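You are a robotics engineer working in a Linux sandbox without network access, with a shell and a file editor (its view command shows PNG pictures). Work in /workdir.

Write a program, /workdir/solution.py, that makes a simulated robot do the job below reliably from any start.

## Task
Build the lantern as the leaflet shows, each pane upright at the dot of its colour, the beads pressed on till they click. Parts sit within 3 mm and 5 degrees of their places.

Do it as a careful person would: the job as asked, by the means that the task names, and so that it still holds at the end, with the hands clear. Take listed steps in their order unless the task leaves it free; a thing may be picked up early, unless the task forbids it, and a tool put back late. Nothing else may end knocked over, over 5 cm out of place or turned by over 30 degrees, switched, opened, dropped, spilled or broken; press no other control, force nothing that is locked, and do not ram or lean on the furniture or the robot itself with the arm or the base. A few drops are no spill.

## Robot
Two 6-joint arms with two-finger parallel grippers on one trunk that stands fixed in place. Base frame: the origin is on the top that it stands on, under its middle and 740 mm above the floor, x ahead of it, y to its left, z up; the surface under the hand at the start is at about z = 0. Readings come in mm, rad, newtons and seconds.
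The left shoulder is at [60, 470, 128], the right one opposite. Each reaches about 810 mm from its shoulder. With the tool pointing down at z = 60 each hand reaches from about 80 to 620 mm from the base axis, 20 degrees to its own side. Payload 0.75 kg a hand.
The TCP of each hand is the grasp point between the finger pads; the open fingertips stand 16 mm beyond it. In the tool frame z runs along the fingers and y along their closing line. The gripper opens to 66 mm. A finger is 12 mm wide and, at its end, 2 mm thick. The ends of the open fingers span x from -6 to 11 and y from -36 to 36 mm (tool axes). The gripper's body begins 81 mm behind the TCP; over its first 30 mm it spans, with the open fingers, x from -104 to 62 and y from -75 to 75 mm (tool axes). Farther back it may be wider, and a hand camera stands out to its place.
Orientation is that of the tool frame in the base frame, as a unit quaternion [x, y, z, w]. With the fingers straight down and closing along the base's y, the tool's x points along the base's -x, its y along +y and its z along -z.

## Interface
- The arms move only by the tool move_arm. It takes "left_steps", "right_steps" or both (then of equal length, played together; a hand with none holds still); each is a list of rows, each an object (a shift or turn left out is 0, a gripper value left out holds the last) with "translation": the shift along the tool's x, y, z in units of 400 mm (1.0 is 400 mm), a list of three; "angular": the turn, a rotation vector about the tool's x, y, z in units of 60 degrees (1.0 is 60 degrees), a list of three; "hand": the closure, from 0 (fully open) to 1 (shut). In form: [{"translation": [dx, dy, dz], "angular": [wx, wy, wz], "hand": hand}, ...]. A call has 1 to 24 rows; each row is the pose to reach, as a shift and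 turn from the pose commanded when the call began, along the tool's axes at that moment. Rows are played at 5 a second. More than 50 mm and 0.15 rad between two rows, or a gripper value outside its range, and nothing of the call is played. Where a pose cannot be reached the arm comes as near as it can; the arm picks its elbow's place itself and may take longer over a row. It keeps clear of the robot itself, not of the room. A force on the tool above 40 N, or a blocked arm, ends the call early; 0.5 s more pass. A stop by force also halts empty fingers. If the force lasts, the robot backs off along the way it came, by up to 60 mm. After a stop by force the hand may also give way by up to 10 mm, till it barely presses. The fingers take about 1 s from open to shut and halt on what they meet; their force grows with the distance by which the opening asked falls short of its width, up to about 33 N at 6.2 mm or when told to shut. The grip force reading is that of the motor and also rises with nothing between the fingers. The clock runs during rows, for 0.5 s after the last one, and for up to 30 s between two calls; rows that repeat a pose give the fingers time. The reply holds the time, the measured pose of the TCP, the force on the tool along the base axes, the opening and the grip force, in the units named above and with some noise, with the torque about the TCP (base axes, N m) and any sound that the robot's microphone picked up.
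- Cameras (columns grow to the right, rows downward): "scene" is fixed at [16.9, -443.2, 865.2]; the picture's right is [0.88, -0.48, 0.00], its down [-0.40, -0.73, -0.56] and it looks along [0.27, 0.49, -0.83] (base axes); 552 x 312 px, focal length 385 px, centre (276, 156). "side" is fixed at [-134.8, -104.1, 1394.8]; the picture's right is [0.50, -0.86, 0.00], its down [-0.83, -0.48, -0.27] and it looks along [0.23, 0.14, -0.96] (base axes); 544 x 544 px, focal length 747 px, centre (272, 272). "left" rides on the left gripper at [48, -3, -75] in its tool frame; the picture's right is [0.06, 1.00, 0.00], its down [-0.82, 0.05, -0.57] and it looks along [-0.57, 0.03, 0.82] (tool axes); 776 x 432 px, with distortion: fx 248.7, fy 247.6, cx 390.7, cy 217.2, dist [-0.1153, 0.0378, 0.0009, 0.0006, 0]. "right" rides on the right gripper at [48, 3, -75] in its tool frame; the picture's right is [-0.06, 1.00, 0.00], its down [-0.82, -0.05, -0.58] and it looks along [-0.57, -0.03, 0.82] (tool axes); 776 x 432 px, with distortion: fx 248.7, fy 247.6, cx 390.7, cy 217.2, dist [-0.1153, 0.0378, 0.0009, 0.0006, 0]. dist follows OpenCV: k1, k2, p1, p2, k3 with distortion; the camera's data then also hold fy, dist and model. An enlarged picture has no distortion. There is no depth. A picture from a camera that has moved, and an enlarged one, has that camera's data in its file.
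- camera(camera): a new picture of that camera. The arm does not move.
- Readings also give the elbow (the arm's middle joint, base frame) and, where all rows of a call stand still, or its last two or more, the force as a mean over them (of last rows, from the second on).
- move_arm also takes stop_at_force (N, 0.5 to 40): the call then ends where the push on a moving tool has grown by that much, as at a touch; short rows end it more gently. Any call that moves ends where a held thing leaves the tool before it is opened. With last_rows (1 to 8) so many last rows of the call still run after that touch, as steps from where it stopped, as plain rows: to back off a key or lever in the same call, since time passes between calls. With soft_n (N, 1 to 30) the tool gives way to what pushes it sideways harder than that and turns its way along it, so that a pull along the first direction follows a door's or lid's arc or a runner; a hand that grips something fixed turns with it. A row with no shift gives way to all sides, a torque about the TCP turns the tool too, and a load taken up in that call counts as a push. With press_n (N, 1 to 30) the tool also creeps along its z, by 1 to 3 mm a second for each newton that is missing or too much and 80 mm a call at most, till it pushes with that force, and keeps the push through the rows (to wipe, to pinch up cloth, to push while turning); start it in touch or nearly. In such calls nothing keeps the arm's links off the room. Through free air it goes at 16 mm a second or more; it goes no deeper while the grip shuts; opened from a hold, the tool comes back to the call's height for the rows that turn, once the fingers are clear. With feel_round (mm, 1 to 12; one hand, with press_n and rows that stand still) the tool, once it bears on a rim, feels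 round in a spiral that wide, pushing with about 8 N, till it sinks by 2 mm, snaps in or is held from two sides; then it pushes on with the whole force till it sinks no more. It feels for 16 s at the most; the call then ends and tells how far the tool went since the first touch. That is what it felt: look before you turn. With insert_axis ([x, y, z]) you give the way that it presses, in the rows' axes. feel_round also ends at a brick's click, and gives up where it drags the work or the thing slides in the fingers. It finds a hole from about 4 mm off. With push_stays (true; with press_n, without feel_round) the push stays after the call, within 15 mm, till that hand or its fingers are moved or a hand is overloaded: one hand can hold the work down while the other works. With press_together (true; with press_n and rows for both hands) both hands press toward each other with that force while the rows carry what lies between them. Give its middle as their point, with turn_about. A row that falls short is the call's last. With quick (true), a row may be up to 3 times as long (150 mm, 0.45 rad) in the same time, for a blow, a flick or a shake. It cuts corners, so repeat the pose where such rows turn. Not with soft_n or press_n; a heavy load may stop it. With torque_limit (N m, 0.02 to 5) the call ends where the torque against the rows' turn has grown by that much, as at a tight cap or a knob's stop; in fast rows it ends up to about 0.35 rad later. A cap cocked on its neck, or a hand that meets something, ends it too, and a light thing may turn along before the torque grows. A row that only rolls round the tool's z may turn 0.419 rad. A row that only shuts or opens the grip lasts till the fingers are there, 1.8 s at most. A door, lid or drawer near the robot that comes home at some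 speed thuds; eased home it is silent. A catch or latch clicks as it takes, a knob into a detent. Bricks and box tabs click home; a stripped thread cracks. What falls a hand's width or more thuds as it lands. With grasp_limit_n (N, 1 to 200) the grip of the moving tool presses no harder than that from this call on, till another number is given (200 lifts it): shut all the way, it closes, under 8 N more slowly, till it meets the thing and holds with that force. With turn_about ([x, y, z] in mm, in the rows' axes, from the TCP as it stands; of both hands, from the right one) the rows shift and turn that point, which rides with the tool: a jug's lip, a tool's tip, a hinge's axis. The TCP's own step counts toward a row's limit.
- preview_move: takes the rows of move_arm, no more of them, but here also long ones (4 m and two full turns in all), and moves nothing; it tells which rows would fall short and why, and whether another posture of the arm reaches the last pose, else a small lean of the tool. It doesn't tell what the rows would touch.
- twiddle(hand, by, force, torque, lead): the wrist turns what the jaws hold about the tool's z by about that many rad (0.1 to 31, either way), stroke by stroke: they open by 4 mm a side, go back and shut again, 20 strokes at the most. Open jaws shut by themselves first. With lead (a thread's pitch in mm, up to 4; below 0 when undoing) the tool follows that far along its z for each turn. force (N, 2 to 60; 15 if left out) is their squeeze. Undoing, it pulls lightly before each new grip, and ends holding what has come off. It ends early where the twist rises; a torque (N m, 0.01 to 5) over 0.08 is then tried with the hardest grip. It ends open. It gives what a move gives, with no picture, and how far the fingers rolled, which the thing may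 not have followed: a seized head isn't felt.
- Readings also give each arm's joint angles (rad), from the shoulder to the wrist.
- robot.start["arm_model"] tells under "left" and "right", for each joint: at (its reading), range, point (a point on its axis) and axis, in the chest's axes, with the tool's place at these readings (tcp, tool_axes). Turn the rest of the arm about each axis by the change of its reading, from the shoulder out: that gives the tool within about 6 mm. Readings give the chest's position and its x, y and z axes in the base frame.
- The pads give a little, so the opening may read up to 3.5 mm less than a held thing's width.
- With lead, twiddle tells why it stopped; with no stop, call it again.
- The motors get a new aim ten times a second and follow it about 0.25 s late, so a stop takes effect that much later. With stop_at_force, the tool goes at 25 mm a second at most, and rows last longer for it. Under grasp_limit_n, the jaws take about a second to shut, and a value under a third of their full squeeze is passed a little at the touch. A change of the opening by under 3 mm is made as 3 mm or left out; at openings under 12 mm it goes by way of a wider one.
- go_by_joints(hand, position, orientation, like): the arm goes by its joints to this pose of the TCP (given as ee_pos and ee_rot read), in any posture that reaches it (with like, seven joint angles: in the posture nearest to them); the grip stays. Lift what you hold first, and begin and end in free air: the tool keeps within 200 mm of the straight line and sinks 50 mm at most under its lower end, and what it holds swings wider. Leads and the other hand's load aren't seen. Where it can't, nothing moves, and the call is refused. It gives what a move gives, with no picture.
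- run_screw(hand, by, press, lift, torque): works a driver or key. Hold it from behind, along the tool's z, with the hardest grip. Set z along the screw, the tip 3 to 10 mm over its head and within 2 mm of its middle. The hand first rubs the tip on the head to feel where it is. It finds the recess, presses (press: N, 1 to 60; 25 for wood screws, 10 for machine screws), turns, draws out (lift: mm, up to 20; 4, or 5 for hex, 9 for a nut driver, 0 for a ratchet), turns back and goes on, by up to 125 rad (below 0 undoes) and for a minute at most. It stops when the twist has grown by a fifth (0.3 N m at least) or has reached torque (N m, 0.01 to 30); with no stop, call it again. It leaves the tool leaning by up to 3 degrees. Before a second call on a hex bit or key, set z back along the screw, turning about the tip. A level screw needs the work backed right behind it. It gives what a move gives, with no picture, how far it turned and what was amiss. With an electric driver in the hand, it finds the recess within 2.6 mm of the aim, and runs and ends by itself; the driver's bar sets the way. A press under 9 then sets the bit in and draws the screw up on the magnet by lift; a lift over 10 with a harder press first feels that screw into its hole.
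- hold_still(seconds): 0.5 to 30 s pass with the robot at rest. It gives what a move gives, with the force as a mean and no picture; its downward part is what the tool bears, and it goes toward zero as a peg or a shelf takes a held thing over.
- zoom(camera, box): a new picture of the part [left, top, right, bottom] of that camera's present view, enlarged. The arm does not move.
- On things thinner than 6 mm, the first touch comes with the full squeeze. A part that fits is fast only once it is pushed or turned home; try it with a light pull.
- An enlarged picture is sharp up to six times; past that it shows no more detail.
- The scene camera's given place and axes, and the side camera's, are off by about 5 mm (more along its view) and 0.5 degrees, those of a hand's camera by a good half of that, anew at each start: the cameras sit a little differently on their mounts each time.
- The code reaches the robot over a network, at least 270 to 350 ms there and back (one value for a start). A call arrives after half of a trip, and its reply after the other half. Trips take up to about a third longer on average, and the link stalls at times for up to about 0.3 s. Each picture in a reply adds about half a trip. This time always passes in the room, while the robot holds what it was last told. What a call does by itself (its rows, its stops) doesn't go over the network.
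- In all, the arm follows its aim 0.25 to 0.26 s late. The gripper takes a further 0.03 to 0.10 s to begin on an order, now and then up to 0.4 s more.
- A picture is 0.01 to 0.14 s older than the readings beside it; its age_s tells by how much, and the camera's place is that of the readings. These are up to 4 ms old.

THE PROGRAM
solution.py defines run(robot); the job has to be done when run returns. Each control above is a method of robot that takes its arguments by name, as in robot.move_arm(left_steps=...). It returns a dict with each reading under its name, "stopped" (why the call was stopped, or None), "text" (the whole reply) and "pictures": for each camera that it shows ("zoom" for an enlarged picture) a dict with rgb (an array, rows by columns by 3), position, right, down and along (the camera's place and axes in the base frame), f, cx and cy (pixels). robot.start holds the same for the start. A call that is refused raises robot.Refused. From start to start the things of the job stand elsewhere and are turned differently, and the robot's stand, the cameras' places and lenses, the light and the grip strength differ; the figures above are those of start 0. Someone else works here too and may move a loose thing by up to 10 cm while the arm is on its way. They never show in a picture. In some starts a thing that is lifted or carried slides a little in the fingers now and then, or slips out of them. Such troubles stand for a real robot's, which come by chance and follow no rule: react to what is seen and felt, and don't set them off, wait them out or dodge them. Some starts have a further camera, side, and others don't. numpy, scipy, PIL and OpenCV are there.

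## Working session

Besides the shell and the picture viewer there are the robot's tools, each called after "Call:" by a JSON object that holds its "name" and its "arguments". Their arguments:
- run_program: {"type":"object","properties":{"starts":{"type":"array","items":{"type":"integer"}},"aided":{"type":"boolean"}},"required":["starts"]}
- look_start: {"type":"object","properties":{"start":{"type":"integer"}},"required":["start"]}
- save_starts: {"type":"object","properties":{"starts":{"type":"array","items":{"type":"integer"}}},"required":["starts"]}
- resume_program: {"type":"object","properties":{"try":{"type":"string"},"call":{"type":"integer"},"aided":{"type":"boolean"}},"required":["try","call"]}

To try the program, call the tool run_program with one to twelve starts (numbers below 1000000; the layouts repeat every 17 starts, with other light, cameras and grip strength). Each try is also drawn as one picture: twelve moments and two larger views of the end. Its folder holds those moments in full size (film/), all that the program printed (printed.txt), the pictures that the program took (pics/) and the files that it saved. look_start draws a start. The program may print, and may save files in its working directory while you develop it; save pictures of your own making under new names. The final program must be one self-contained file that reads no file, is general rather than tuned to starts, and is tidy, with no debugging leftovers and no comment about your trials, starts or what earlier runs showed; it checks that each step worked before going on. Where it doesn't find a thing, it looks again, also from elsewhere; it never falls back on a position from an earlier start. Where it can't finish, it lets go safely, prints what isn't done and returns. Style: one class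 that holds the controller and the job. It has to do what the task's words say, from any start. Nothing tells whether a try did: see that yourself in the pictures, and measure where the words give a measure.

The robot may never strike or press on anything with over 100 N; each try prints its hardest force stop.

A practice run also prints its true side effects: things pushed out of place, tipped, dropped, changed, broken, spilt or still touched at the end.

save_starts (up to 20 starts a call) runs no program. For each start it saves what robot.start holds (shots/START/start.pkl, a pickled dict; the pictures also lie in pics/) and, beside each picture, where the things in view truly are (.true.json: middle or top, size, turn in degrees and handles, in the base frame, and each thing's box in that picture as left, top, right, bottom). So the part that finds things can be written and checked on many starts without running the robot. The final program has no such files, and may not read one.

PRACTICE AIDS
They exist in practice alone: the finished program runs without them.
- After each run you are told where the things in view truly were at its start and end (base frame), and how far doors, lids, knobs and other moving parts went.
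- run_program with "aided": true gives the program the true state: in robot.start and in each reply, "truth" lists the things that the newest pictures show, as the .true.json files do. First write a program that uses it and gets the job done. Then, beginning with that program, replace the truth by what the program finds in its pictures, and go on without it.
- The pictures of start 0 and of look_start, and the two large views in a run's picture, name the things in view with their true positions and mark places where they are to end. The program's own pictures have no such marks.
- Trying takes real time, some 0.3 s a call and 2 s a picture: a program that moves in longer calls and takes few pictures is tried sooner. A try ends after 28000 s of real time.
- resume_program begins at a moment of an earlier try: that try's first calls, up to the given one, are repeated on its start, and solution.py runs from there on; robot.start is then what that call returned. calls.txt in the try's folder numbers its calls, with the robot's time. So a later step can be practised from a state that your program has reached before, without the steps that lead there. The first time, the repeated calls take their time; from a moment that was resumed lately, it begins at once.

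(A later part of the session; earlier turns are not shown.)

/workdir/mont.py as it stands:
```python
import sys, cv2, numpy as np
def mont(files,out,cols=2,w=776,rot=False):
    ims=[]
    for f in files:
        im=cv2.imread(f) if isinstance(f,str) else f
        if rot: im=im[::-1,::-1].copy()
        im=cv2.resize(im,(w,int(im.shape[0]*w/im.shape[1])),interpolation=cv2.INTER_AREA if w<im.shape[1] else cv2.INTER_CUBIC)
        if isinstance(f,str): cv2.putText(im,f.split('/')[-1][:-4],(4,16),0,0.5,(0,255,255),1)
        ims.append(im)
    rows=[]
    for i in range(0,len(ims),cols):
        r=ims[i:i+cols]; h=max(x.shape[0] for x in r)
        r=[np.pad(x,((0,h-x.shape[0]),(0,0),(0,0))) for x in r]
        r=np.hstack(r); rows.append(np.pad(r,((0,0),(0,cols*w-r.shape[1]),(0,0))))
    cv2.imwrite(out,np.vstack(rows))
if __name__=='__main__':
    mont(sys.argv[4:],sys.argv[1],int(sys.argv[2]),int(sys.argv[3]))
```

Call:
{"name": "run_program", "arguments": {"starts": [64,68,76,54,86,87,89,90,92,94,95,96]}}

```text
start 64: the program ran to its end; ended at 1807 s after 880 calls; force stops 0; side effects: none; picture: runs/042_start64/film.png
truly, at the start (base frame, mm): lantern base middle [467.0, -24.0, 62.0], turned -2.0 degrees; battery tea light middle [339.0, 387.0, 18.0], turned -174.0 degrees; grooved post middle [214.0, 211.0, 45.0], turned -10.0 degrees; grooved post middle [312.0, 41.0, 45.0], turned -136.0 degrees; grooved post middle [389.0, 570.0, 45.0], turned -46.0 degrees; grooved post middle [511.0, 383.0, 45.0], turned -6.0 degrees; lantern pane middle [340.0, -138.0, 51.0], turned 2.0 degrees; lantern pane middle [343.0, -241.0, 51.0], turned 2.0 degrees; lantern pane middle [339.0, -91.0, 51.0], turned 2.0 degrees; lantern pane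 middle [341.0, -191.0, 51.0], turned 2.0 degrees; lantern roof middle [419.0, 234.0, 21.0], turned -91.0 degrees; cap bead middle [128.0, -62.0, 9.0], turned -28.0 degrees; cap bead middle [120.0, -13.0, 9.0], turned -11.0 degrees; cap bead middle [326.0, 124.0, 9.0], turned -81.0 degrees; cap bead middle [212.0, -20.0, 9.0], turned -34.0 degrees; slotted block middle [341.0, -164.0, 11.0], turned -88.0 degrees
truly, at the end (base frame, mm): lantern base middle [471.0, -22.0, 62.0], turned -2.0 degrees; battery tea light middle [471.0, -22.0, 38.0], turned 163.0 degrees; grooved post middle [511.0, -65.0, 65.0], turned -4.0 degrees; grooved post middle [427.0, -62.0, 65.0], turned -93.0 degrees; grooved post middle [514.0, 19.0, 65.0], turned 88.0 degrees; grooved post middle [430.0, 22.0, 65.0], turned 88.0 degrees; lantern pane middle [472.0, 20.0, 65.0], turned 178.0 degrees; lantern pane middle [429.0, -21.0, 65.0], turned -92.0 degrees; lantern pane middle [513.0, -23.0, 65.0], turned 88.0 degrees; lantern pane middle [469.0, -63.0, 65.0], turned -2.0 degrees; lantern roof middle [470.0, -22.0, 131.0], turned -2.0 degrees; cap bead middle [511.0, -65.0, 125.0], turned -175.0 degrees; cap bead middle [430.0, 22.0, 125.0], turned -124.0 degrees; cap bead middle [514.0, 19.0, 125.0], turned -55.0 degrees; cap bead middle [427.0, -62.0, 125.0], turned 159.0 degrees
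The lantern is built.

start 68: the program ran to its end; ended at 1542 s after 780 calls; force stops 0; side effects: none; picture: runs/042_start68/film.png
truly, at the start (base frame, mm): lantern base middle [320.0, 52.0, 62.0], turned 156.0 degrees; battery tea light middle [261.0, 356.0, 18.0], turned 102.0 degrees; grooved post middle [165.0, 96.0, 45.0], turned -75.0 degrees; grooved post middle [85.0, 229.0, 45.0], turned 174.0 degrees; grooved post middle [268.0, 280.0, 45.0], turned 59.0 degrees; grooved post middle [344.0, 208.0, 45.0], turned -125.0 degrees; lantern pane middle [238.0, -161.0, 51.0], turned -5.0 degrees; lantern pane middle [228.0, -263.0, 51.0], turned -5.0 degrees; lantern pane middle [242.0, -114.0, 51.0], turned -5.0 degrees; lantern pane middle [233.0, -214.0, 51.0], turned -5.0 degrees; lantern roof middle [357.0, 515.0, 21.0], turned 36.0 degrees; cap bead middle [140.0, 6.0, 9.0], turned -158.0 degrees; cap bead middle [86.0, -159.0, 9.0], turned -105.0 degrees; cap bead middle [124.0, -33.0, 9.0], turned -102.0 degrees; cap bead middle [193.0, -39.0, 9.0], turned -4.0 degrees; leaflet middle [564.0, 3.0, 133.0], turned -85.0 degrees
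truly, at the end (base frame, mm): lantern base middle [304.0, 75.0, 62.0], turned 155.0 degrees; battery tea light middle [107.0, 59.0, 18.0], turned -63.0 degrees; grooved post middle [165.0, 96.0, 45.0], turned -75.0 degrees; grooved post middle [85.0, 229.0, 45.0], turned 174.0 degrees; grooved post middle [268.0, 280.0, 45.0], turned 59.0 degrees; grooved post middle [344.0, 208.0, 45.0], turned -125.0 degrees; lantern pane middle [238.0, -161.0, 51.0], turned -5.0 degrees; lantern pane middle [228.0, -263.0, 51.0], turned -5.0 degrees; lantern pane middle [242.0, -114.0, 51.0], turned -5.0 degrees; lantern pane middle [233.0, -214.0, 51.0], turned -5.0 degrees; lantern roof middle [357.0, 515.0, 21.0], turned 36.0 degrees; cap bead middle [140.0, 6.0, 9.0], turned -158.0 degrees; cap bead middle [86.0, -159.0, 9.0], turned -105.0 degrees; cap bead middle [124.0, -33.0, 9.0], turned -102.0 degrees; cap bead middle [193.0, -39.0, 9.0], turned -4.0 degrees; glue stick lid middle [600.0, 610.0, 76.0], turned -40.0 degrees
Stopped, as the light doesn't go into its place. Not fitted: light, post, post, post, post, green pane, blue pane, red pane, yellow pane, roof, bead, bead, bead, bead.

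start 76: the program ran to its end; ended at 1437 s after 713 calls; force stops 0; side effects: lantern light broken; picture: runs/042_start76/film.png
truly, at the start (base frame, mm): lantern base middle [251.0, 19.0, 62.0], turned -88.0 degrees; battery tea light middle [332.0, 171.0, 18.0], turned -59.0 degrees; grooved post middle [436.0, 58.0, 45.0], turned 178.0 degrees; grooved post middle [427.0, 149.0, 45.0], turned 122.0 degrees; grooved post middle [211.0, 319.0, 45.0], turned 41.0 degrees; grooved post middle [379.0, 31.0, 45.0], turned 104.0 degrees; lantern pane middle [417.0, -154.0, 51.0], turned -33.0 degrees; lantern pane middle [361.0, -240.0, 51.0], turned -33.0 degrees; lantern pane middle [443.0, -114.0, 51.0], turned -33.0 degrees; lantern pane middle [388.0, -198.0, 51.0], turned -33.0 degrees; lantern roof middle [319.0, 338.0, 21.0], turned -82.0 degrees; cap bead middle [122.0, -25.0, 9.0], turned -57.0 degrees; cap bead middle [136.0, -123.0, 9.0], turned -90.0 degrees; cap bead middle [280.0, -80.0, 9.0], turned -115.0 degrees; cap bead middle [175.0, -133.0, 9.0], turned -77.0 degrees; slotted block middle [402.0, -176.0, 11.0], turned -123.0 degrees
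truly, at the end (base frame, mm): lantern base middle [252.0, 17.0, 62.0], turned -89.0 degrees; battery tea light middle [250.0, 17.0, 38.0], turned -117.0 degrees; grooved post middle [210.0, -25.0, 65.0], turned 87.0 degrees; grooved post middle [293.0, 60.0, 65.0], turned 91.0 degrees; grooved post middle [209.0, 59.0, 65.0], turned 94.0 degrees; grooved post middle [294.0, -24.0, 65.0], turned 91.0 degrees; lantern pane middle [293.0, 17.0, 65.0], turned -89.0 degrees; lantern pane middle [251.0, 59.0, 65.0], turned 0.0 degrees; lantern pane middle [252.0, -25.0, 65.0], turned 1.0 degrees; lantern pane middle [210.0, 16.0, 65.0], turned -90.0 degrees; lantern roof middle [252.0, 17.0, 131.0], turned -90.0 degrees; cap bead middle [210.0, -25.0, 125.0], turned 158.0 degrees; cap bead middle [293.0, 60.0, 125.0], turned -112.0 degrees; cap bead middle [294.0, -24.0, 125.0], turned -113.0 degrees; cap bead middle [209.0, 59.0, 125.0], turned -62.0 degrees
The lantern is built.

start 54: the program ran to its end; ended at 2488 s after 1235 calls; force stops 0; side effects: none; picture: runs/042_start54/film.png
truly, at the start (base frame, mm): lantern base middle [187.0, 47.0, 62.0], turned -23.0 degrees; battery tea light middle [464.0, -26.0, 18.0], turned 8.0 degrees; grooved post middle [354.0, 102.0, 45.0], turned 95.0 degrees; grooved post middle [390.0, 9.0, 45.0], turned 165.0 degrees; grooved post middle [229.0, 211.0, 45.0], turned 80.0 degrees; grooved post middle [300.0, 112.0, 45.0], turned 71.0 degrees; lantern pane middle [303.0, -229.0, 51.0], turned 23.0 degrees; lantern pane middle [343.0, -324.0, 51.0], turned 23.0 degrees; lantern pane middle [284.0, -186.0, 51.0], turned 23.0 degrees; lantern pane middle [323.0, -278.0, 51.0], turned 23.0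 degrees; lantern roof middle [308.0, 387.0, 21.0], turned 109.0 degrees; cap bead middle [154.0, -111.0, 9.0], turned 81.0 degrees; cap bead middle [154.0, -73.0, 9.0], turned 61.0 degrees; cap bead middle [300.0, -65.0, 9.0], turned -166.0 degrees; cap bead middle [227.0, -90.0, 9.0], turned 134.0 degrees; slotted block middle [313.0, -254.0, 11.0], turned -67.0 degrees
truly, at the end (base frame, mm): lantern base middle [184.0, 37.0, 62.0], turned -23.0 degrees; battery tea light middle [184.0, 36.0, 38.0], turned -46.0 degrees; grooved post middle [129.0, 14.0, 65.0], turned 68.0 degrees; grooved post middle [162.0, 92.0, 65.0], turned -23.0 degrees; grooved post middle [239.0, 60.0, 65.0], turned -22.0 degrees; grooved post middle [207.0, -18.0, 65.0], turned -113.0 degrees; lantern pane middle [201.0, 75.0, 65.0], turned 158.0 degrees; lantern pane middle [145.0, 53.0, 65.0], turned -112.0 degrees; lantern pane middle [223.0, 20.0, 65.0], turned -113.0 degrees; lantern pane middle [168.0, -2.0, 65.0], turned 158.0 degrees; lantern roof middle [185.0, 37.0, 131.0], turned -112.0 degrees; cap bead middle [207.0, -18.0, 125.0], turned -34.0 degrees; cap bead middle [239.0, 60.0, 125.0], turned -60.0 degrees; cap bead middle [162.0, 92.0, 125.0], turned -121.0 degrees; cap bead middle [130.0, 14.0, 125.0], turned 133.0 degrees; slotted block middle [313.0, -254.0, 11.0], turned -67.0 degrees
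The lantern is built.

start 86: the program ran to its end; ended at 2392 s after 1209 calls; force stops 0; side effects: none; picture: runs/042_start86/film.png
truly, at the start (base frame, mm): lantern base middle [370.0, -48.0, 62.0], turned 165.0 degrees; battery tea light middle [104.0, 27.0, 18.0], turned 174.0 degrees; grooved post middle [157.0, -27.0, 45.0], turned 104.0 degrees; grooved post middle [331.0, 222.0, 45.0], turned 179.0 degrees; grooved post middle [99.0, 82.0, 45.0], turned 111.0 degrees; grooved post middle [225.0, 110.0, 45.0], turned -28.0 degrees; lantern pane middle [368.0, -238.0, 51.0], turned -23.0 degrees; lantern pane middle [328.0, -333.0, 51.0], turned -23.0 degrees; lantern pane middle [386.0, -194.0, 51.0], turned -23.0 degrees; lantern pane middle [347.0, -287.0, 51.0], turned -23.0 degrees; lantern roof middle [535.0, 275.0, 21.0], turned 175.0 degrees; cap bead middle [54.0, -143.0, 9.0], turned 136.0 degrees; cap bead middle [129.0, -117.0, 9.0], turned -74.0 degrees; cap bead middle [266.0, -127.0, 9.0], turned 50.0 degrees; slotted block middle [357.0, -262.0, 11.0], turned -113.0 degrees; leaflet middle [610.0, -70.0, 133.0], turned -84.0 degrees
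truly, at the end (base frame, mm): lantern base middle [368.0, -48.0, 62.0], turned 168.0 degrees; battery tea light middle [368.0, -48.0, 38.0], turned -75.0 degrees; grooved post middle [336.0, 2.0, 65.0], turned -100.0 degrees; grooved post middle [418.0, -16.0, 65.0], turned -102.0 degrees; grooved post middle [318.0, -81.0, 65.0], turned 78.0 degrees; grooved post middle [401.0, -98.0, 65.0], turned -14.0 degrees; lantern pane middle [359.0, -88.0, 65.0], turned -11.0 degrees; lantern pane middle [409.0, -57.0, 65.0], turned -102.0 degrees; lantern pane middle [327.0, -40.0, 65.0], turned -102.0 degrees; lantern pane middle [376.0, -7.0, 65.0], turned -12.0 degrees; lantern roof middle [368.0, -48.0, 131.0], turned 168.0 degrees; cap bead middle [335.0, 2.0, 125.0], turned -155.0 degrees; cap bead middle [318.0, -80.0, 125.0], turned -172.0 degrees; cap bead middle [418.0, -15.0, 125.0], turned -2.0 degrees; cap bead middle [401.0, -98.0, 125.0], turned 8.0 degrees; slotted block middle [352.0, -271.0, 11.0], turned -113.0 degrees
The lantern is built.

start 87: the program ran to its end; ended at 1732 s after 844 calls; force stops 0; side effects: none; picture: runs/042_start87/film.png
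truly, at the start (base frame, mm): lantern base middle [346.0, 185.0, 62.0], turned -177.0 degrees; battery tea light middle [455.0, 366.0, 18.0], turned 64.0 degrees; grooved post middle [258.0, 88.0, 45.0], turned 135.0 degrees; grooved post middle [503.0, 422.0, 45.0], turned 97.0 degrees; grooved post middle [241.0, 28.0, 45.0], turned 179.0 degrees; grooved post middle [495.0, 485.0, 45.0], turned 166.0 degrees; lantern pane middle [380.0, -91.0, 51.0], turned -6.0 degrees; lantern pane middle [369.0, -193.0, 51.0], turned -6.0 degrees; lantern pane middle [385.0, -44.0, 51.0], turned -6.0 degrees; lantern pane middle [374.0, -144.0, 51.0], turned -6.0 degrees; lantern roof middle [323.0, 397.0, 21.0], turned -68.0 degrees; cap bead middle [288.0, -113.0, 9.0], turned 63.0 degrees; cap bead middle [86.0, 43.0, 9.0], turned -101.0 degrees; cap bead middle [284.0, 32.0, 9.0], turned 15.0 degrees; cap bead middle [232.0, -54.0, 9.0], turned -145.0 degrees; slotted block middle [377.0, -117.0, 11.0], turned -96.0 degrees
truly, at the end (base frame, mm): lantern base middle [345.0, 187.0, 62.0], turned -177.0 degrees; battery tea light middle [344.0, 187.0, 38.0], turned -23.0 degrees; grooved post middle [300.0, 226.0, 65.0], turned -89.0 degrees; grooved post middle [389.0, 148.0, 65.0], turned -87.0 degrees; grooved post middle [384.0, 231.0, 65.0], turned 4.0 degrees; grooved post middle [305.0, 142.0, 65.0], turned 94.0 degrees; lantern pane middle [346.0, 145.0, 65.0], turned 4.0 degrees; lantern pane middle [387.0, 190.0, 65.0], turned -87.0 degrees; lantern pane middle [302.0, 185.0, 65.0], turned 94.0 degrees; lantern pane middle [342.0, 228.0, 65.0], turned 4.0 degrees; lantern roof middle [345.0, 186.0, 131.0], turned 94.0 degrees; cap bead middle [389.0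, 147.0, 125.0], turned 101.0 degrees; cap bead middle [305.0, 142.0, 125.0], turned 71.0 degrees; cap bead middle [300.0, 226.0, 125.0], turned 63.0 degrees; cap bead middle [384.0, 231.0, 125.0], turned -127.0 degrees
The lantern is built.

start 89: the program ran to its end; ended at 2183 s after 1037 calls; force stops 0; side effects: none; picture: runs/042_start89/film.png
truly, at the start (base frame, mm): lantern base middle [95.0, 269.0, 62.0], turned 61.0 degrees; battery tea light middle [295.0, 130.0, 18.0], turned -118.0 degrees; grooved post middle [180.0, -42.0, 45.0], turned -25.0 degrees; grooved post middle [324.0, -34.0, 45.0], turned 83.0 degrees; grooved post middle [206.0, 15.0, 45.0], turned 59.0 degrees; grooved post middle [248.0, -95.0, 45.0], turned -111.0 degrees; lantern pane middle [369.0, -186.0, 51.0], turned -15.0 degrees; lantern pane middle [342.0, -285.0, 51.0], turned -15.0 degrees; lantern pane middle [381.0, -141.0, 51.0], turned -15.0 degrees; lantern pane middle [355.0, -237.0, 51.0], turned -15.0 degrees; lantern roof middle [356.0, 288.0, 21.0], turned 68.0 degrees; cap bead middle [79.0, -206.0, 9.0], turned 66.0 degrees; cap bead middle [242.0, -194.0, 9.0], turned -98.0 degrees; cap bead middle [327.0, -76.0, 9.0], turned -143.0 degrees; cap bead middle [240.0, -268.0, 9.0], turned 23.0 degrees; slotted block middle [362.0, -212.0, 11.0], turned -105.0 degrees
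truly, at the end (base frame, mm): lantern base middle [95.0, 269.0, 62.0], turned 62.0 degrees; battery tea light middle [95.0, 269.0, 38.0], turned -163.0 degrees; grooved post middle [38.0, 252.0, 65.0], turned -118.0 degrees; grooved post middle [78.0, 326.0, 65.0], turned 61.0 degrees; grooved post middle [152.0, 287.0, 65.0], turned 61.0 degrees; grooved post middle [113.0, 213.0, 65.0], turned 156.0 degrees; lantern pane middle [58.0, 289.0, 65.0], turned -118.0 degrees; lantern pane middle [76.0, 232.0, 65.0], turned -29.0 degrees; lantern pane middle [115.0, 307.0, 65.0], turned 152.0 degrees; lantern pane middle [132.0, 250.0, 65.0], turned -119.0 degrees; lantern roof middle [95.0, 270.0, 131.0], turned 152.0 degrees; cap bead middle [39.0, 252.0, 125.0], turned -120.0 degrees; cap bead middle [113.0, 213.0, 125.0], turned -84.0 degrees; cap bead middle [78.0, 326.0, 125.0], turned 34.0 degrees; cap bead middle [152.0, 287.0, 125.0], turned 74.0 degrees; glue stick lid middle [600.0, 460.0, 76.0], turned -40.0 degrees
Looking again, as the post isn't where it was.
Looking again, as the post isn't where it was.
Looking again, as the bead isn't where it was.
Looking again, as the bead isn't where it was.
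Looking again, as the bead isn't where it was.
Looking again, as the bead isn't where it was.
The lantern is built.

start 90: the program ran to its end; ended at 1932 s after 948 calls; force stops 0; side effects: none; picture: runs/042_start90/film.png
truly, at the start (base frame, mm): lantern base middle [155.0, 49.0, 62.0], turned -164.0 degrees; battery tea light middle [408.0, 200.0, 18.0], turned 138.0 degrees; grooved post middle [312.0, 66.0, 45.0], turned 156.0 degrees; grooved post middle [296.0, 121.0, 45.0], turned -109.0 degrees; grooved post middle [261.0, 194.0, 45.0], turned -92.0 degrees; grooved post middle [421.0, 74.0, 45.0], turned -3.0 degrees; lantern pane middle [455.0, -85.0, 51.0], turned -27.0 degrees; lantern pane middle [409.0, -177.0, 51.0], turned -27.0 degrees; lantern pane middle [477.0, -43.0, 51.0], turned -27.0 degrees; lantern pane middle [432.0, -132.0, 51.0], turned -27.0 degrees; lantern roof middle [405.0, 443.0, 21.0], turned -52.0 degrees; cap bead middle [140.0, -75.0, 9.0], turned -54.0 degrees; cap bead middle [114.0, -131.0, 9.0], turned 110.0 degrees; cap bead middle [309.0, -83.0, 9.0], turned 178.0 degrees; cap bead middle [154.0, -136.0, 9.0], turned 165.0 degrees; slotted block middle [443.0, -108.0, 11.0], turned -117.0 degrees
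truly, at the end (base frame, mm): lantern base middle [153.0, 50.0, 62.0], turned -168.0 degrees; battery tea light middle [152.0, 50.0, 38.0], turned -61.0 degrees; grooved post middle [104.0, 82.0, 65.0], turned 13.0 degrees; grooved post middle [121.0, 0.0, 65.0], turned -78.0 degrees; grooved post middle [203.0, 17.0, 65.0], turned -165.0 degrees; grooved post middle [186.0, 99.0, 65.0], turned -168.0 degrees; lantern pane middle [162.0, 8.0, 65.0], turned 11.0 degrees; lantern pane middle [194.0, 58.0, 65.0], turned -79.0 degrees; lantern pane middle [112.0, 40.0, 65.0], turned -78.0 degrees; lantern pane middle [144.0, 91.0, 65.0], turned -169.0 degrees; lantern roof middle [153.0, 49.0, 131.0], turned 11.0 degrees; cap bead middle [203.0, 17.0, 125.0], turned -46.0 degrees; cap bead middle [185.0, 99.0, 125.0], turned 66.0 degrees; cap bead middle [103.0, 82.0, 125.0], turned 160.0 degrees; cap bead middle [121.0, 0.0, 125.0], turned 97.0 degrees
The lantern is built.

start 92: the program ran to its end; ended at 1555 s after 770 calls; force stops 0; side effects: none; picture: runs/042_start92/film.png
truly, at the start (base frame, mm): lantern base middle [430.0, -70.0, 62.0], turned -73.0 degrees; battery tea light middle [341.0, 47.0, 18.0], turned -163.0 degrees; grooved post middle [388.0, 145.0, 45.0], turned -32.0 degrees; grooved post middle [329.0, 158.0, 45.0], turned 116.0 degrees; grooved post middle [159.0, 100.0, 45.0], turned 22.0 degrees; grooved post middle [280.0, -164.0, 45.0], turned 88.0 degrees; lantern pane middle [361.0, -327.0, 51.0], turned 25.0 degrees; lantern pane middle [404.0, -421.0, 51.0], turned 25.0 degrees; lantern pane middle [341.0, -284.0, 51.0], turned 25.0 degrees; lantern pane middle [383.0, -375.0, 51.0], turned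 25.0 degrees; lantern roof middle [190.0, 326.0, 21.0], turned 175.0 degrees; cap bead middle [94.0, -170.0, 9.0], turned 82.0 degrees; cap bead middle [212.0, -267.0, 9.0], turned 81.0 degrees; cap bead middle [234.0, -216.0, 9.0], turned 101.0 degrees; cap bead middle [102.0, -306.0, 9.0], turned -115.0 degrees; slotted block middle [372.0, -351.0, 11.0], turned -65.0 degrees
truly, at the end (base frame, mm): lantern base middle [431.0, -69.0, 62.0], turned -73.0 degrees; battery tea light middle [431.0, -69.0, 38.0], turned 49.0 degrees; grooved post middle [483.0, -97.0, 65.0], turned 14.0 degrees; grooved post middle [403.0, -122.0, 65.0], turned -163.0 degrees; grooved post middle [458.0, -17.0, 65.0], turned -159.0 degrees; grooved post middle [378.0, -42.0, 65.0], turned -161.0 degrees; lantern pane middle [471.0, -57.0, 65.0], turned -73.0 degrees; lantern pane middle [419.0, -29.0, 65.0], turned -163.0 degrees; lantern pane middle [442.0, -109.0, 65.0], turned 18.0 degrees; lantern pane middle [391.0, -82.0, 65.0], turned 107.0 degrees; lantern roof middle [430.0, -69.0, 131.0], turned 17.0 degrees; cap bead middle [458.0, -17.0, 125.0], turned 139.0 degrees; cap bead middle [378.0, -42.0, 125.0], turned 142.0 degrees; cap bead middle [403.0, -122.0, 125.0], turned 0.0 degrees; cap bead middle [483.0, -97.0, 125.0], turned 42.0 degrees; slotted block middle [368.0, -347.0, 11.0], turned -65.0 degrees
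The lantern is built.

start 94: the program ran to its end; ended at 1500 s after 727 calls; force stops 0; side effects: none; picture: runs/042_start94/film.png
truly, at the start (base frame, mm): lantern base middle [297.0, -87.0, 62.0], turned 96.0 degrees; battery tea light middle [68.0, 86.0, 18.0], turned -156.0 degrees; grooved post middle [436.0, 385.0, 45.0], turned 32.0 degrees; grooved post middle [300.0, 257.0, 45.0], turned 160.0 degrees; grooved post middle [262.0, 106.0, 45.0], turned -78.0 degrees; grooved post middle [89.0, -117.0, 45.0], turned 175.0 degrees; lantern pane middle [331.0, -297.0, 51.0], turned 5.0 degrees; lantern pane middle [341.0, -400.0, 51.0], turned 5.0 degrees; lantern pane middle [327.0, -250.0, 51.0], turned 5.0 degrees; lantern pane middle [336.0, -350.0, 51.0], turned 5.0 degrees; lantern roof middle [159.0, 302.0, 21.0], turned 76.0 degrees; cap bead middle [45.0, -82.0, 9.0], turned -149.0 degrees; cap bead middle [45.0, -185.0, 9.0], turned 73.0 degrees; cap bead middle [245.0, -203.0, 9.0], turned 111.0 degrees; cap bead middle [111.0, -273.0, 9.0], turned -9.0 degrees; slotted block middle [334.0, -324.0, 11.0], turned -85.0 degrees
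truly, at the end (base frame, mm): lantern base middle [297.0, -89.0, 62.0], turned 96.0 degrees; battery tea light middle [297.0, -89.0, 38.0], turned 89.0 degrees; grooved post middle [343.0, -127.0, 65.0], turned 95.0 degrees; grooved post middle [260.0, -135.0, 65.0], turned -85.0 degrees; grooved post middle [335.0, -43.0, 65.0], turned -175.0 degrees; grooved post middle [251.0, -51.0, 65.0], turned 5.0 degrees; lantern pane middle [256.0, -93.0, 65.0], turned -84.0 degrees; lantern pane middle [301.0, -131.0, 65.0], turned -174.0 degrees; lantern pane middle [294.0, -47.0, 65.0], turned -174.0 degrees; lantern pane middle [339.0, -84.0, 65.0], turned -85.0 degrees; lantern roof middle [297.0, -88.0, 131.0], turned -85.0 degrees; cap bead middle [343.0, -126.0, 125.0], turned -82.0 degrees; cap bead middle [335.0, -43.0, 125.0], turned -72.0 degrees; cap bead middle [259.0, -134.0, 125.0], turned 29.0 degrees; cap bead middle [251.0, -51.0, 125.0], turned -136.0 degrees; slotted block middle [334.0, -320.0, 11.0], turned -85.0 degrees
Looking again, as the fingers missed the bead.
The lantern is built.

start 95: the program ran to its end; ended at 1564 s after 752 calls; force stops 0; side effects: none; picture: runs/042_start95/film.png
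truly, at the start (base frame, mm): lantern base middle [225.0, 78.0, 62.0], turned -10.0 degrees; battery tea light middle [82.0, -152.0, 18.0], turned 58.0 degrees; grooved post middle [162.0, -75.0, 45.0], turned -135.0 degrees; grooved post middle [97.0, -23.0, 45.0], turned -27.0 degrees; grooved post middle [-30.0, -164.0, 45.0], turned 31.0 degrees; grooved post middle [-33.0, 104.0, 45.0], turned 80.0 degrees; lantern pane middle [34.0, 209.0, 51.0], turned -169.0 degrees; lantern pane middle [14.0, 310.0, 51.0], turned -169.0 degrees; lantern pane middle [43.0, 162.0, 51.0], turned -169.0 degrees; lantern pane middle [23.0, 260.0, 51.0], turned -169.0 degrees; lantern roof middle [134.0, -270.0, 21.0], turned 2.0 degrees; cap bead middle [276.0, 218.0, 9.0], turned 145.0 degrees; cap bead middle [386.0, 148.0, 9.0], turned 12.0 degrees; cap bead middle [94.0, 69.0, 9.0], turned -146.0 degrees; cap bead middle [254.0, 291.0, 9.0], turned -57.0 degrees
truly, at the end (base frame, mm): lantern base middle [223.0, 80.0, 62.0], turned -10.0 degrees; battery tea light middle [223.0, 81.0, 38.0], turned -56.0 degrees; grooved post middle [189.0, 129.0, 65.0], turned 78.0 degrees; grooved post middle [174.0, 46.0, 65.0], turned 78.0 degrees; grooved post middle [257.0, 31.0, 65.0], turned -100.0 degrees; grooved post middle [272.0, 114.0, 65.0], turned -99.0 degrees; lantern pane middle [230.0, 121.0, 65.0], turned -10.0 degrees; lantern pane middle [182.0, 87.0, 65.0], turned 80.0 degrees; lantern pane middle [265.0, 73.0, 65.0], turned -101.0 degrees; lantern pane middle [215.0, 38.0, 65.0], turned -10.0 degrees; lantern roof middle [224.0, 81.0, 131.0], turned 170.0 degrees; cap bead middle [257.0, 32.0, 125.0], turned -110.0 degrees; cap bead middle [175.0, 47.0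, 125.0], turned -166.0 degrees; cap bead middle [272.0, 114.0, 125.0], turned 135.0 degrees; cap bead middle [190.0, 129.0, 125.0], turned -167.0 degrees
Looking again, as the bead isn't where it was.
The lantern is built.

start 96: the program ran to its end; ended at 1593 s after 788 calls; force stops 0; side effects: none; picture: runs/042_start96/film.png
truly, at the start (base frame, mm): lantern base middle [274.0, 156.0, 62.0], turned -11.0 degrees; battery tea light middle [337.0, 322.0, 18.0], turned 135.0 degrees; grooved post middle [234.0, 284.0, 45.0], turned -63.0 degrees; grooved post middle [378.0, 73.0, 45.0], turned -21.0 degrees; grooved post middle [492.0, 107.0, 45.0], turned -104.0 degrees; grooved post middle [440.0, 163.0, 45.0], turned -104.0 degrees; lantern pane middle [440.0, -70.0, 51.0], turned -23.0 degrees; lantern pane middle [400.0, -165.0, 51.0], turned -23.0 degrees; lantern pane middle [459.0, -27.0, 51.0], turned -23.0 degrees; lantern pane middle [419.0, -119.0, 51.0], turned -23.0 degrees; lantern roof middle [386.0, 509.0, 21.0], turned -91.0 degrees; cap bead middle [314.0, -62.0, 9.0], turned 103.0 degrees; cap bead middle [89.0, 44.0, 9.0], turned 73.0 degrees; cap bead middle [250.0, 47.0, 9.0], turned 2.0 degrees; cap bead middle [273.0, -34.0, 9.0], turned -154.0 degrees; slotted block middle [430.0, -94.0, 11.0], turned -113.0 degrees
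truly, at the end (base frame, mm): lantern base middle [272.0, 157.0, 62.0], turned -11.0 degrees; battery tea light middle [272.0, 157.0, 38.0], turned -25.0 degrees; grooved post middle [321.0, 191.0, 65.0], turned -11.0 degrees; grooved post middle [222.0, 124.0, 65.0], turned 172.0 degrees; grooved post middle [238.0, 206.0, 65.0], turned -12.0 degrees; grooved post middle [305.0, 108.0, 65.0], turned 76.0 degrees; lantern pane middle [280.0, 198.0, 65.0], turned -11.0 degrees; lantern pane middle [230.0, 165.0, 65.0], turned 79.0 degrees; lantern pane middle [313.0, 149.0, 65.0], turned 80.0 degrees; lantern pane middle [264.0, 116.0, 65.0], turned -11.0 degrees; lantern roof middle [271.0, 157.0, 131.0], turned 169.0 degrees; cap bead middle [238.0, 206.0, 125.0], turned 111.0 degrees; cap bead middle [305.0, 108.0, 125.0], turned -164.0 degrees; cap bead middle [321.0, 190.0, 125.0], turned -137.0 degrees; cap bead middle [222.0, 124.0, 125.0], turned -150.0 degrees
Looking again, as the light isn't where it was.
The lantern is built.
```

```bash
cd /workdir; dev/lb 042_start76 'choose light' 'poise|CHECK' 170 | head -30; echo; grep -h -A0 "close_on gap" runs/04[2]_*/log.txt | awk '{print $5,$7}' | awk '$1>30 && $1<40' | tr '\n' ';'; echo; for r in runs/042*; do echo -n "$r "; grep "close_on gap" $r/log.txt | awk '{printf "%s/%s ",$5,$7}' | cut -c1-150; echo; done; grep -h heard runs/0[34]*/log.txt | sed -E 's/.*(heard[^]]*).*/\1/' | sort | uniq -c
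```

```text
62 choose light left at (333.1 169.0 0|0 0 0) tilt 0
66 locate light True gain 0.70 (332.7 168.3 1.9|0 0 0)
70 close_on gap 33.8 force 32.7 (-0.2 0 20.3|173.9 -46.4 0.6)
82 measure True part (-0.6 -0.1 1.1|-0.3 -0.8 0) base (-0.2 -0.5 0|0 0 0) wr [0.1 -0.1 0. ] S64 1:64/5:66
86 measure True part (0.2 0 0.2|0 0 0) base (-0.1 -0.4 0|0 0 0.1) wr [0.4 -0.3 -0.5] S63 0.25:63/1:64/5:66
90 sink 4.2 0 (0.6 -0.1 5.4|0 -0.2 -0.1) F 1 -2 4
91 sink 1.4 0 (0.5 0 4.9|0 -0.2 -0.2) F 0 3 7
95 measure True part (0 0 0|0 0 0) base (-0.1 0 0|0 0 -0.1) wr [-0.1 -0.1 -0.1] S68
98 sink 4.9 0 (0.6 0.4 5.9|0.1 0.1 -0.1) F 2 -1 3
99 sink 1.9 0 (0.8 -0.1 4.8|0 0 0) F 1 0 8
103 measure True part (0 0 0|0 0 0) base (0 0 0|0 0 0) wr [0. -0.1 0.1] S65
106 sink 4.3 0 (-0.1 0.3 5.5|-0.1 0 -0.1) F 2 -1 4
107 sink 1.5 0 (-0.2 0.5 4.9|0 0 -0.1) F 2 -1 8
111 measure True part (0 0 -0.1|0 0 0) base (0.1 0.2 0|0 0 0) wr [0.1 0.1 0.1] S66
113 sink 3.9 0 (-0.9 0.1 3.8|0.1 -0.1 -0.1) F 1 0 4
114 sink -0.2 0 (-0.2 -0.1 0.8|0.1 -0.1 -0.1) F 2 -2 6
117 measure True part (0.1 -0.5 0.4|0.3 0.3 0) base (-0.2 0 0|0 0 0) wr [-0. -0.1 0.2] S67 0.25:47/1:67
117 enter True
119 sink -3.1 0 (-0.2 0.1 0.1|0.1 0 0) F -2 5 6
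122 insert True
124 measure True part (-1.2 0.4 0.3|0.2 -0.1 0) base (0.2 -0.3 0|0 0 0) wr S84
124 check [-1.23 0.28 0.35] 0.2 False
124 check True
124 choose post left at (428.5 147.8 0|0 0 33.1) tilt 10
130 locate post True gain 0.63 (427.9 147.2 -1.0|0 0 32.6)
134 close_on gap 23.1 force 32.8 (-10.6 0 75.2|-121.9 122.5 -10.4)
143 measure True part (-0.3 -0.6 0.1|-0.4 -0.1 0.2) base (0.4 0.6 0|0 0 0) wr [-0.1 0. -0. ] S92
146 measure True part (0 0 0|0 0 0.1) base (0.5 0 0|0 0 -0.1) wr [0.2 -0.1 -0.1] S90
149 sink 102.1 0 (-0.2 -0.3 100.8|0 0.1 -0.1) F 1 -3 -1
150 sink 96.8 0 (-0.2 0 94.7|0.1 0 0) F 5 -7 3

35.3 31.2;35.6 30.7;33.0 30.9;33.0 32.8;35.8 33.1;35.8 33.1;35.5 33.1;35.8 33.5;35.5 33.3;35.8 33.0;35.5 32.9;35.8 33.7;33.8 32.7;33.0 33.1;35.5 32.9;35.3 33.6;33.1 32.7;35.5 32.6;33.1 32.8;35.5 33.4;33.1 33.0;35.8 33.3;33.0 32.3;35.6 31.5;35.6 31.6;33.0 31.9;35.7 29.6;33.2 29.9;35.5 33.3;35.5 33.0;33.1 32.7;35.7 32.0;33.0 32.1;
runs/042_start54 35.3/31.2 35.6/30.7 23.1/31.2 23.1/31.2 23.1/30.9 23.1/30.4 2.0/30.7 2.0/31.0 2.0/31.0 2.0/31.3 2.0/31.2 2.0/30.7 2.0/30.0 2.0/30.6 2.0/30.9 33.0/30.9

runs/042_start64 4.4/33.4 23.1/32.9 23.1/33.4 22.9/32.7 23.1/33.1 1.8/33.5 1.8/33.2 2.0/32.9 1.8/32.8 2.0/33.2 33.0/32.8 16.5/33.3 16.5/33.7 16.5/32.9 16.7/33.3 

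runs/042_start68 35.8/33.1 35.8/33.1 35.5/33.1 35.8/33.5 35.5/33.3 35.8/33.0 35.5/32.9 35.8/33.7 

runs/042_start76 33.8/32.7 23.1/32.8 23.1/32.9 22.9/32.7 22.9/33.3 1.8/33.1 1.8/33.1 1.8/32.9 1.8/33.6 33.0/33.1 16.6/32.7 16.4/32.2 16.6/33.3 17.2/33.1 

runs/042_start86 35.5/32.9 35.3/33.6 23.0/32.8 23.2/33.5 23.0/32.9 23.0/32.7 1.8/33.3 1.8/33.0 1.8/32.9 1.8/33.4 2.0/33.5 1.8/33.6 33.1/32.7 16.7/33.6 16.6/32.5 16.6/3

runs/042_start87 35.5/32.6 23.2/33.2 23.2/33.3 23.2/33.2 23.2/33.1 1.7/33.0 1.9/33.4 1.7/33.1 1.7/32.9 1.9/32.7 1.7/33.2 33.1/32.8 17.3/33.5 17.3/32.9 16.5/33.1 16.5/3

runs/042_start89 35.5/33.4 23.1/32.6 22.8/33.5 23.1/33.3 22.9/33.0 1.8/32.7 2.0/32.7 1.8/32.9 2.0/32.7 1.8/33.3 2.0/33.3 1.8/33.4 2.0/32.8 33.1/33.0 16.6/32.8 16.4/33.

runs/042_start90 35.8/33.3 23.1/32.8 23.1/33.1 22.9/33.0 23.1/32.7 1.8/33.3 1.8/33.1 1.8/33.9 2.1/33.2 1.8/32.8 2.1/32.7 1.9/33.0 33.0/32.3 16.5/32.7 17.2/33.7 17.3/33

runs/042_start92 35.6/31.5 35.6/31.6 23.0/32.0 23.0/32.1 23.0/31.6 23.0/31.4 1.7/32.1 1.7/32.4 2.0/32.2 2.0/31.9 33.0/31.9 16.5/31.7 16.5/32.0 17.1/32.0 16.5/31.8 

runs/042_start94 35.7/29.6 23.1/29.9 23.1/30.1 23.1/30.3 23.1/29.4 1.8/29.8 1.8/29.6 1.8/29.9 1.8/29.8 33.2/29.9 16.4/30.1 17.1/30.1 16.4/29.5 16.8/30.3 

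runs/042_start95 35.5/33.3 35.5/33.0 23.2/33.1 23.0/33.2 23.2/32.7 23.2/33.2 1.7/32.9 1.7/33.1 1.7/33.0 1.7/33.3 33.1/32.7 16.3/33.2 16.5/33.2 16.9/32.6 16.7/32.8 

runs/042_start96 35.7/32.0 23.1/31.5 23.1/31.7 23.1/32.3 23.1/31.9 1.8/32.0 1.8/31.5 1.8/32.3 1.8/32.2 1.8/32.0 33.0/32.1 16.8/32.7 16.5/32.6 17.4/32.1 16.8/32.7 

      2 heard: pop'
    185 heard: snap'
      1 heard: thud'
      1 heard: thud', 'stopped in row 7 (right hand): the held thing left the tool; the commanded pose is now the measured one'
      1 heard: thud, thud, thud'
```

```bash
cd /workdir && dev/lb 042_start68 'calibrate' 'poise|CHECK' 170 | head -90
```

```text
63 calibrate True (314.3 52.9 0|0 0 67.0) {'green': 3, 'blue': 2, 'red': 0, 'yellow': 1}
63 find leaflet 0.34@465,-2
63 find block 0.31@233,-187
63 find_panes green:0.47 blue:0.45 red:0.56 yellow:0.62
63 find roof 0.46@350,519
63 try_out 0.11 (255.0 273.0 12.0|-59.8 74.8 59.8)
63 find_fallen 0 
63 find post 0.50@159,95 0.44@260,281 0.43@77,227 0.52@338,209
63 find light 0.40@251,357
63 find bead 0.47@135,4 0.47@190,-40 0.41@120,-35 0.37@84,-161
63 take_stock True
63 choose light left at (251.5 357.5 0|0 0 0) tilt 0
66 locate light True gain 0.51 (253.3 356.7 2.3|0 0 0)
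70 close_on gap 35.8 force 33.1 (-0.4 0 20.5|46.6 173.4 -0.2)
79 measure True part (-0.2 -0.1 -0.7|-0.3 -0.8 0) base (0 1.0 0|0 0 0.1) wr [0.2 -0.6 -0.1] S78
83 measure True part (0.2 0 0.1|0 0.1 0) base (0.4 0.9 0|0 0 0.1) wr [-0.2 -0.1 0.6] S79
87 sink 3.6 0 (0.2 0.6 4.4|0.4 0.2 0.1) F 2 -2 4
88 sink 0.4 0 (0.3 0.5 3.8|0.4 0.2 0.1) F -2 7 5
92 measure True part (0.1 0 -0.2|0 0.1 0) base (-0.1 0.1 0|0 0 0) wr [-0. -0.2 0.1] S83
95 sink 4.0 0 (0.4 1.0 4.7|0.1 0.2 0) F 2 -2 4
96 sink 0.7 0 (0.6 1.1 4.3|0.2 0.1 -0.1) F 3 -4 10
100 measure True part (0 0 0|0 0 0) base (0 0.1 0|0 0 0) wr [-0. -0.1 0.1] S84
105 sink 3.1 0 (-0.3 1.2 4.5|0.2 0 0.1) F 1 -1 4
106 sink 0.5 0 (-0.3 1.1 4.1|0.2 0 0.1) F 4 -6 10
110 measure True part (-0.1 0 0.1|0 0 0) base (0.6 1.3 0|0 0 0) wr [0.2 -0. -0.1] S81
113 sink 3.2 0 (-0.3 0.5 4.0|-0.1 0.1 -0.1) F 4 -6 6
114 sink 0 0 (-0.2 0.5 4.0|0 0 -0.1) F 3 -5 10
118 measure True part (0 0 0|0 0 0) base (0.3 0.4 0|0 0 0) wr [-0.1 0.2 -0.1] S84
120 sink 3.4 0 (0 1.4 5.8|0.2 0.2 -0.2) F 2 -2 6
124 measure True part (0 0 0|0 0 0) base (0.1 0.1 0|0 0 0) wr [-0.2 0.1 0. ] S83
127 sink 3.9 0 (-0.7 0.8 5.6|0.2 0.2 0) F 1 -2 7
128 sink 1.6 0 (-0.7 0.8 3.9|0.2 0.2 0) F 3 -3 7
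132 measure True part (0 0 0|0 0 0) base (0.7 1.2 0|0 0 -0.2) wr [0.2 -0.4 -0.1] S80
136 sink 3.7 0 (0.7 0.4 4.4|0 0 0) F -1 3 5
137 sink 0.4 0 (0.7 0.4 4.3|0 0 0) F 1 0 10
139 enter False
141 insert False
146 measure True part (-0.3 0 0.1|0.1 -0.2 0) base (0.2 -0.2 0|0 0 0) wr [-0. 0.5 -0.5] S82
150 measure True part (0 0 0|0 0.1 0) base (0.3 0.4 0|0 0 0.1) wr [-0. -0.3 0.7] S83
152 sink 3.9 0 (0.1 0.8 4.4|-0.1 0 0.1) F 1 -2 5
153 sink 0.4 0 (0.3 0.6 3.9|0 0.1 0) F 4 -5 11
157 measure True part (0 0 0.1|0 0 0) base (0.5 0.8 0|0 0 0.1) wr [0.1 -0.1 -0.1] S87
161 sink 2.9 0 (0 0.9 4.1|0.3 -0.1 0) F 2 -2 6
162 sink 0.1 0 (-0.1 0.9 4.0|0.3 0 0) F 2 -4 11
166 measure True part (0 0 0|0 0 0) base (0.1 0.2 0|0 0 0) wr [-0. 0.2 -0.1] S87
169 sink 3.6 0 (0 0.6 3.9|0.1 0 0) F 2 -1 7
170 sink -0.1 0 (-0.1 0.6 3.7|0.3 0 0) F 4 -6 11
174 measure True part (0 0 -0.1|0 0 0) base (0.2 -0.1 0|0 0 0) wr [-0.2 0. 0.2] S85
178 sink 3.4 0 (-0.6 -0.3 7.4|0.1 0.1 0) F 1 0 9
182 measure True part (-0.1 0 0.1|0 0 0) base (0 0.1 0|0 0 0) wr [0. 0.2 -0.2] S87
185 sink 3.1 0 (0.1 0.5 4.1|0 0.1 0.1) F 2 -2 6
186 sink 0.1 0 (0.1 0.5 4.0|0 0.1 0.1) F 4 -7 10
190 measure True part (0 0 0.1|0 0 0) base (0 0.4 0|0 0 0) wr [0.2 -0.2 0. ] S89
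192 sink 3.9 0 (0.8 0.4 5.2|0.1 -0.1 -0.3) F -1 -1 5
193 sink 1.2 0 (1.1 0.7 3.7|0.1 -0.1 -0.3) F 1 -4 9
197 measure True part (0 0 -0.1|0 0 0) base (0.1 0.2 0|0 0 0) wr [-0.1 0.1 0. ] S89
201 sink 4.4 0 (-0.5 0.2 7.4|0.5 0 -0.1) F 0 -3 8
203 enter False
205 insert False
211 choose light left at (180.4 38.0 0|0 0 150.0) tilt 0
213 locate light True gain 0.62 (181.1 38.8 1.8|0 0 150.0)
217 close_on gap 35.8 force 33.1 (1.3 0 19.9|-47.0 -173.4 -0.3)
225 measure True part (0.6 -0.1 -0.2|-0.2 -0.9 0) base (-0.2 -0.8 0|0 0 -0.1) wr [0.1 -0.5 0.2] S76
229 measure True part (0.1 0 0.1|0 0.1 0) base (0.1 0.4 0|0 0 0) wr [-0. 0.1 0.3] S90
232 sink 4.6 0 (-0.1 1.1 5.9|0.1 0 -0.1) F 3 -2 3
233 sink 1.9 0 (0.2 0.6 4.1|0.1 0 -0.1) F 2 -3 6
237 measure True part (0.1 0 0|0 0 0) base (0.1 0.2 0|0 0 0) wr [0.1 -0.1 -0.1] S90
241 sink 3.0 0 (-0.5 0.7 4.2|0.6 0.1 0) F 3 -4 6
242 sink 0.2 0 (-0.5 0.6 4.1|0.5 0.2 0) F 0 -1 9
246 measure True part (0 0 0|0 0 0) base (0.2 0.2 0|0 0 0) wr [-0.1 0. 0.2] S90
249 sink 3.2 0 (0.5 0.2 3.9|-0.1 -0.1 0.1) F 2 -3 5
250 sink -0.1 0 (0.5 0.2 3.9|-0.1 -0.1 0.1) F 1 -1 10
254 measure True part (-0.2 0 0.1|0 0 0) base (0.1 0.2 0|0 0 0) wr [-0.2 -0.2 0.1] S88
258 sink 3.2 0 (0.3 1.6 4.3|0.3 -0.1 0.1) F 2 -3 5
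259 sink 0.3 0 (0.2 1.6 4.2|0.3 0 0.1) F 2 -3 10
263 measure True part (0.1 0 0|0 0 0) base (0.6 0.7 0|0 0 0.1) wr [0.2 -0. -0.2] S90
265 sink 3.0 0 (-0.1 0.1 4.3|-0.3 -0.1 0.1) F 2 -2 7
266 sink 0.3 0 (-0.1 0.1 4.2|-0.2 0 0.1) F 4 -6 10
270 measure True part (-0.1 0 0|0 0 0) base (0.3 0.5 0|0 0 0) wr [-0. 0.2 -0.1] S90
272 sink 4.0 0 (0.7 0.5 6.0|0.1 0 -0.1) F 0 0 5
276 measure True part (0 0 -0.1|0 0 0) base (0.1 0.1 0|0 0 0) wr [-0. 0.1 0.1] S88
280 sink 3.9 0 (-1.2 1.5 6.2|0.3 0.2 0) F 0 0 4
282 enter False
284 insert False
289 measure True part (-0.1 0.1 0.1|0 -0.4 0) base (0.7 0.8 0|0 0 -0.2) wr [0.5 -0.2 -0.5] S73
293 measure True part (0 0 0.1|0 0.1 0) base (0.3 0.8 0|0 0 0) wr [-0.4 0.1 0.7] S89
295 sink 3.3 0 (0.1 0.6 4.0|0.1 0.2 0) F 1 -1 4
296 sink 0 0 (0.1 0.6 3.8|0.1 0.2 0) F 1 -4 10
300 measure True part (-0.1 0 0|0 0 0) base (0.2 0.8 0|0 0 -0.1) wr [-0. -0.2 0. ] S88
303 sink 3.4 0 (0.3 0.7 4.1|0.2 -0.1 -0.2) F 1 0 5
```

```bash
cd /workdir && ls runs/042_start68/*.jpg | sed 's/.*\///' | head -16 | tr '\n' ' '; python3 mont.py /tmp/m.png 2 776 runs/042_start68/v00{2,3,4,5,6,7}*.jpg && ls -la /tmp/m.png; dev/lb 039_start68 'choose light' 'poise|CHECK' 170 | head -14
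```

```text
v001_locate_light.jpg v002_measure_light.jpg v003_measure_light.jpg v004_measure_light.jpg v005_measure_light.jpg v006_measure_light.jpg v007_measure_light.jpg v008_measure_light.jpg v009_measure_light.jpg v010_measure_light.jpg v011_measure_light.jpg v012_measure_light.jpg v013_measure_light.jpg v014_measure_light.jpg v015_measure_light.jpg v016_measure_light.jpg -rw-r--r-- 1 agent agent 2597364 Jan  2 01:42 /tmp/m.png
63 choose light left at (253.6 357.5 0|0 0 0) tilt 0
66 locate light True gain 0.58 (252.8 357.7 2.9|0 0 0)
74 close_on gap 35.5 force 33.2 (0.3 0 21.3|-46.7 -173.6 0.4)
83 measure True part (-1.1 0.4 0.3|-0.5 -0.4 0) base (-0.4 0.8 0|0 0 0) wr [0.3 -0.4 0.2] S82
87 measure True part (-0.3 0 0|0 0 0) base (0.1 0.9 0|0 0 0.1) wr [-0.1 0.1 0.2] S83
91 sink 2.4 0 (0.3 0.4 3.4|0.6 0.1 0) F 1 -2 5
92 sink -0.6 0 (0.4 0.4 1.9|0.3 0.2 0) F 1 0 7
95 measure True part (0.3 0 -0.1|0 0.1 0) base (0.2 0.3 0|0 0 0) wr [-0.1 -0.1 -0.2] S81
98 measure True part (-0.2 0 -0.1|0 0 0) base (0.2 0.2 0|0 0 0) wr [-0. 0.2 0.2] S81
101 sink 3.3 0 (0.3 0.8 5.1|0 0.1 0) F 2 -2 5
102 sink 1.1 0 (0.6 0.4 2.4|-0.1 0.2 0) F 0 -1 3
103 sink -1.5 0 (0.6 0.4 2.2|-0.1 0.2 0) F 1 -3 8
106 measure True part (0.1 0 0|0 0 0) base (-0.1 0.1 0|0 0 0) wr [0.3 0.1 0.2] S72
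106 enter True
```

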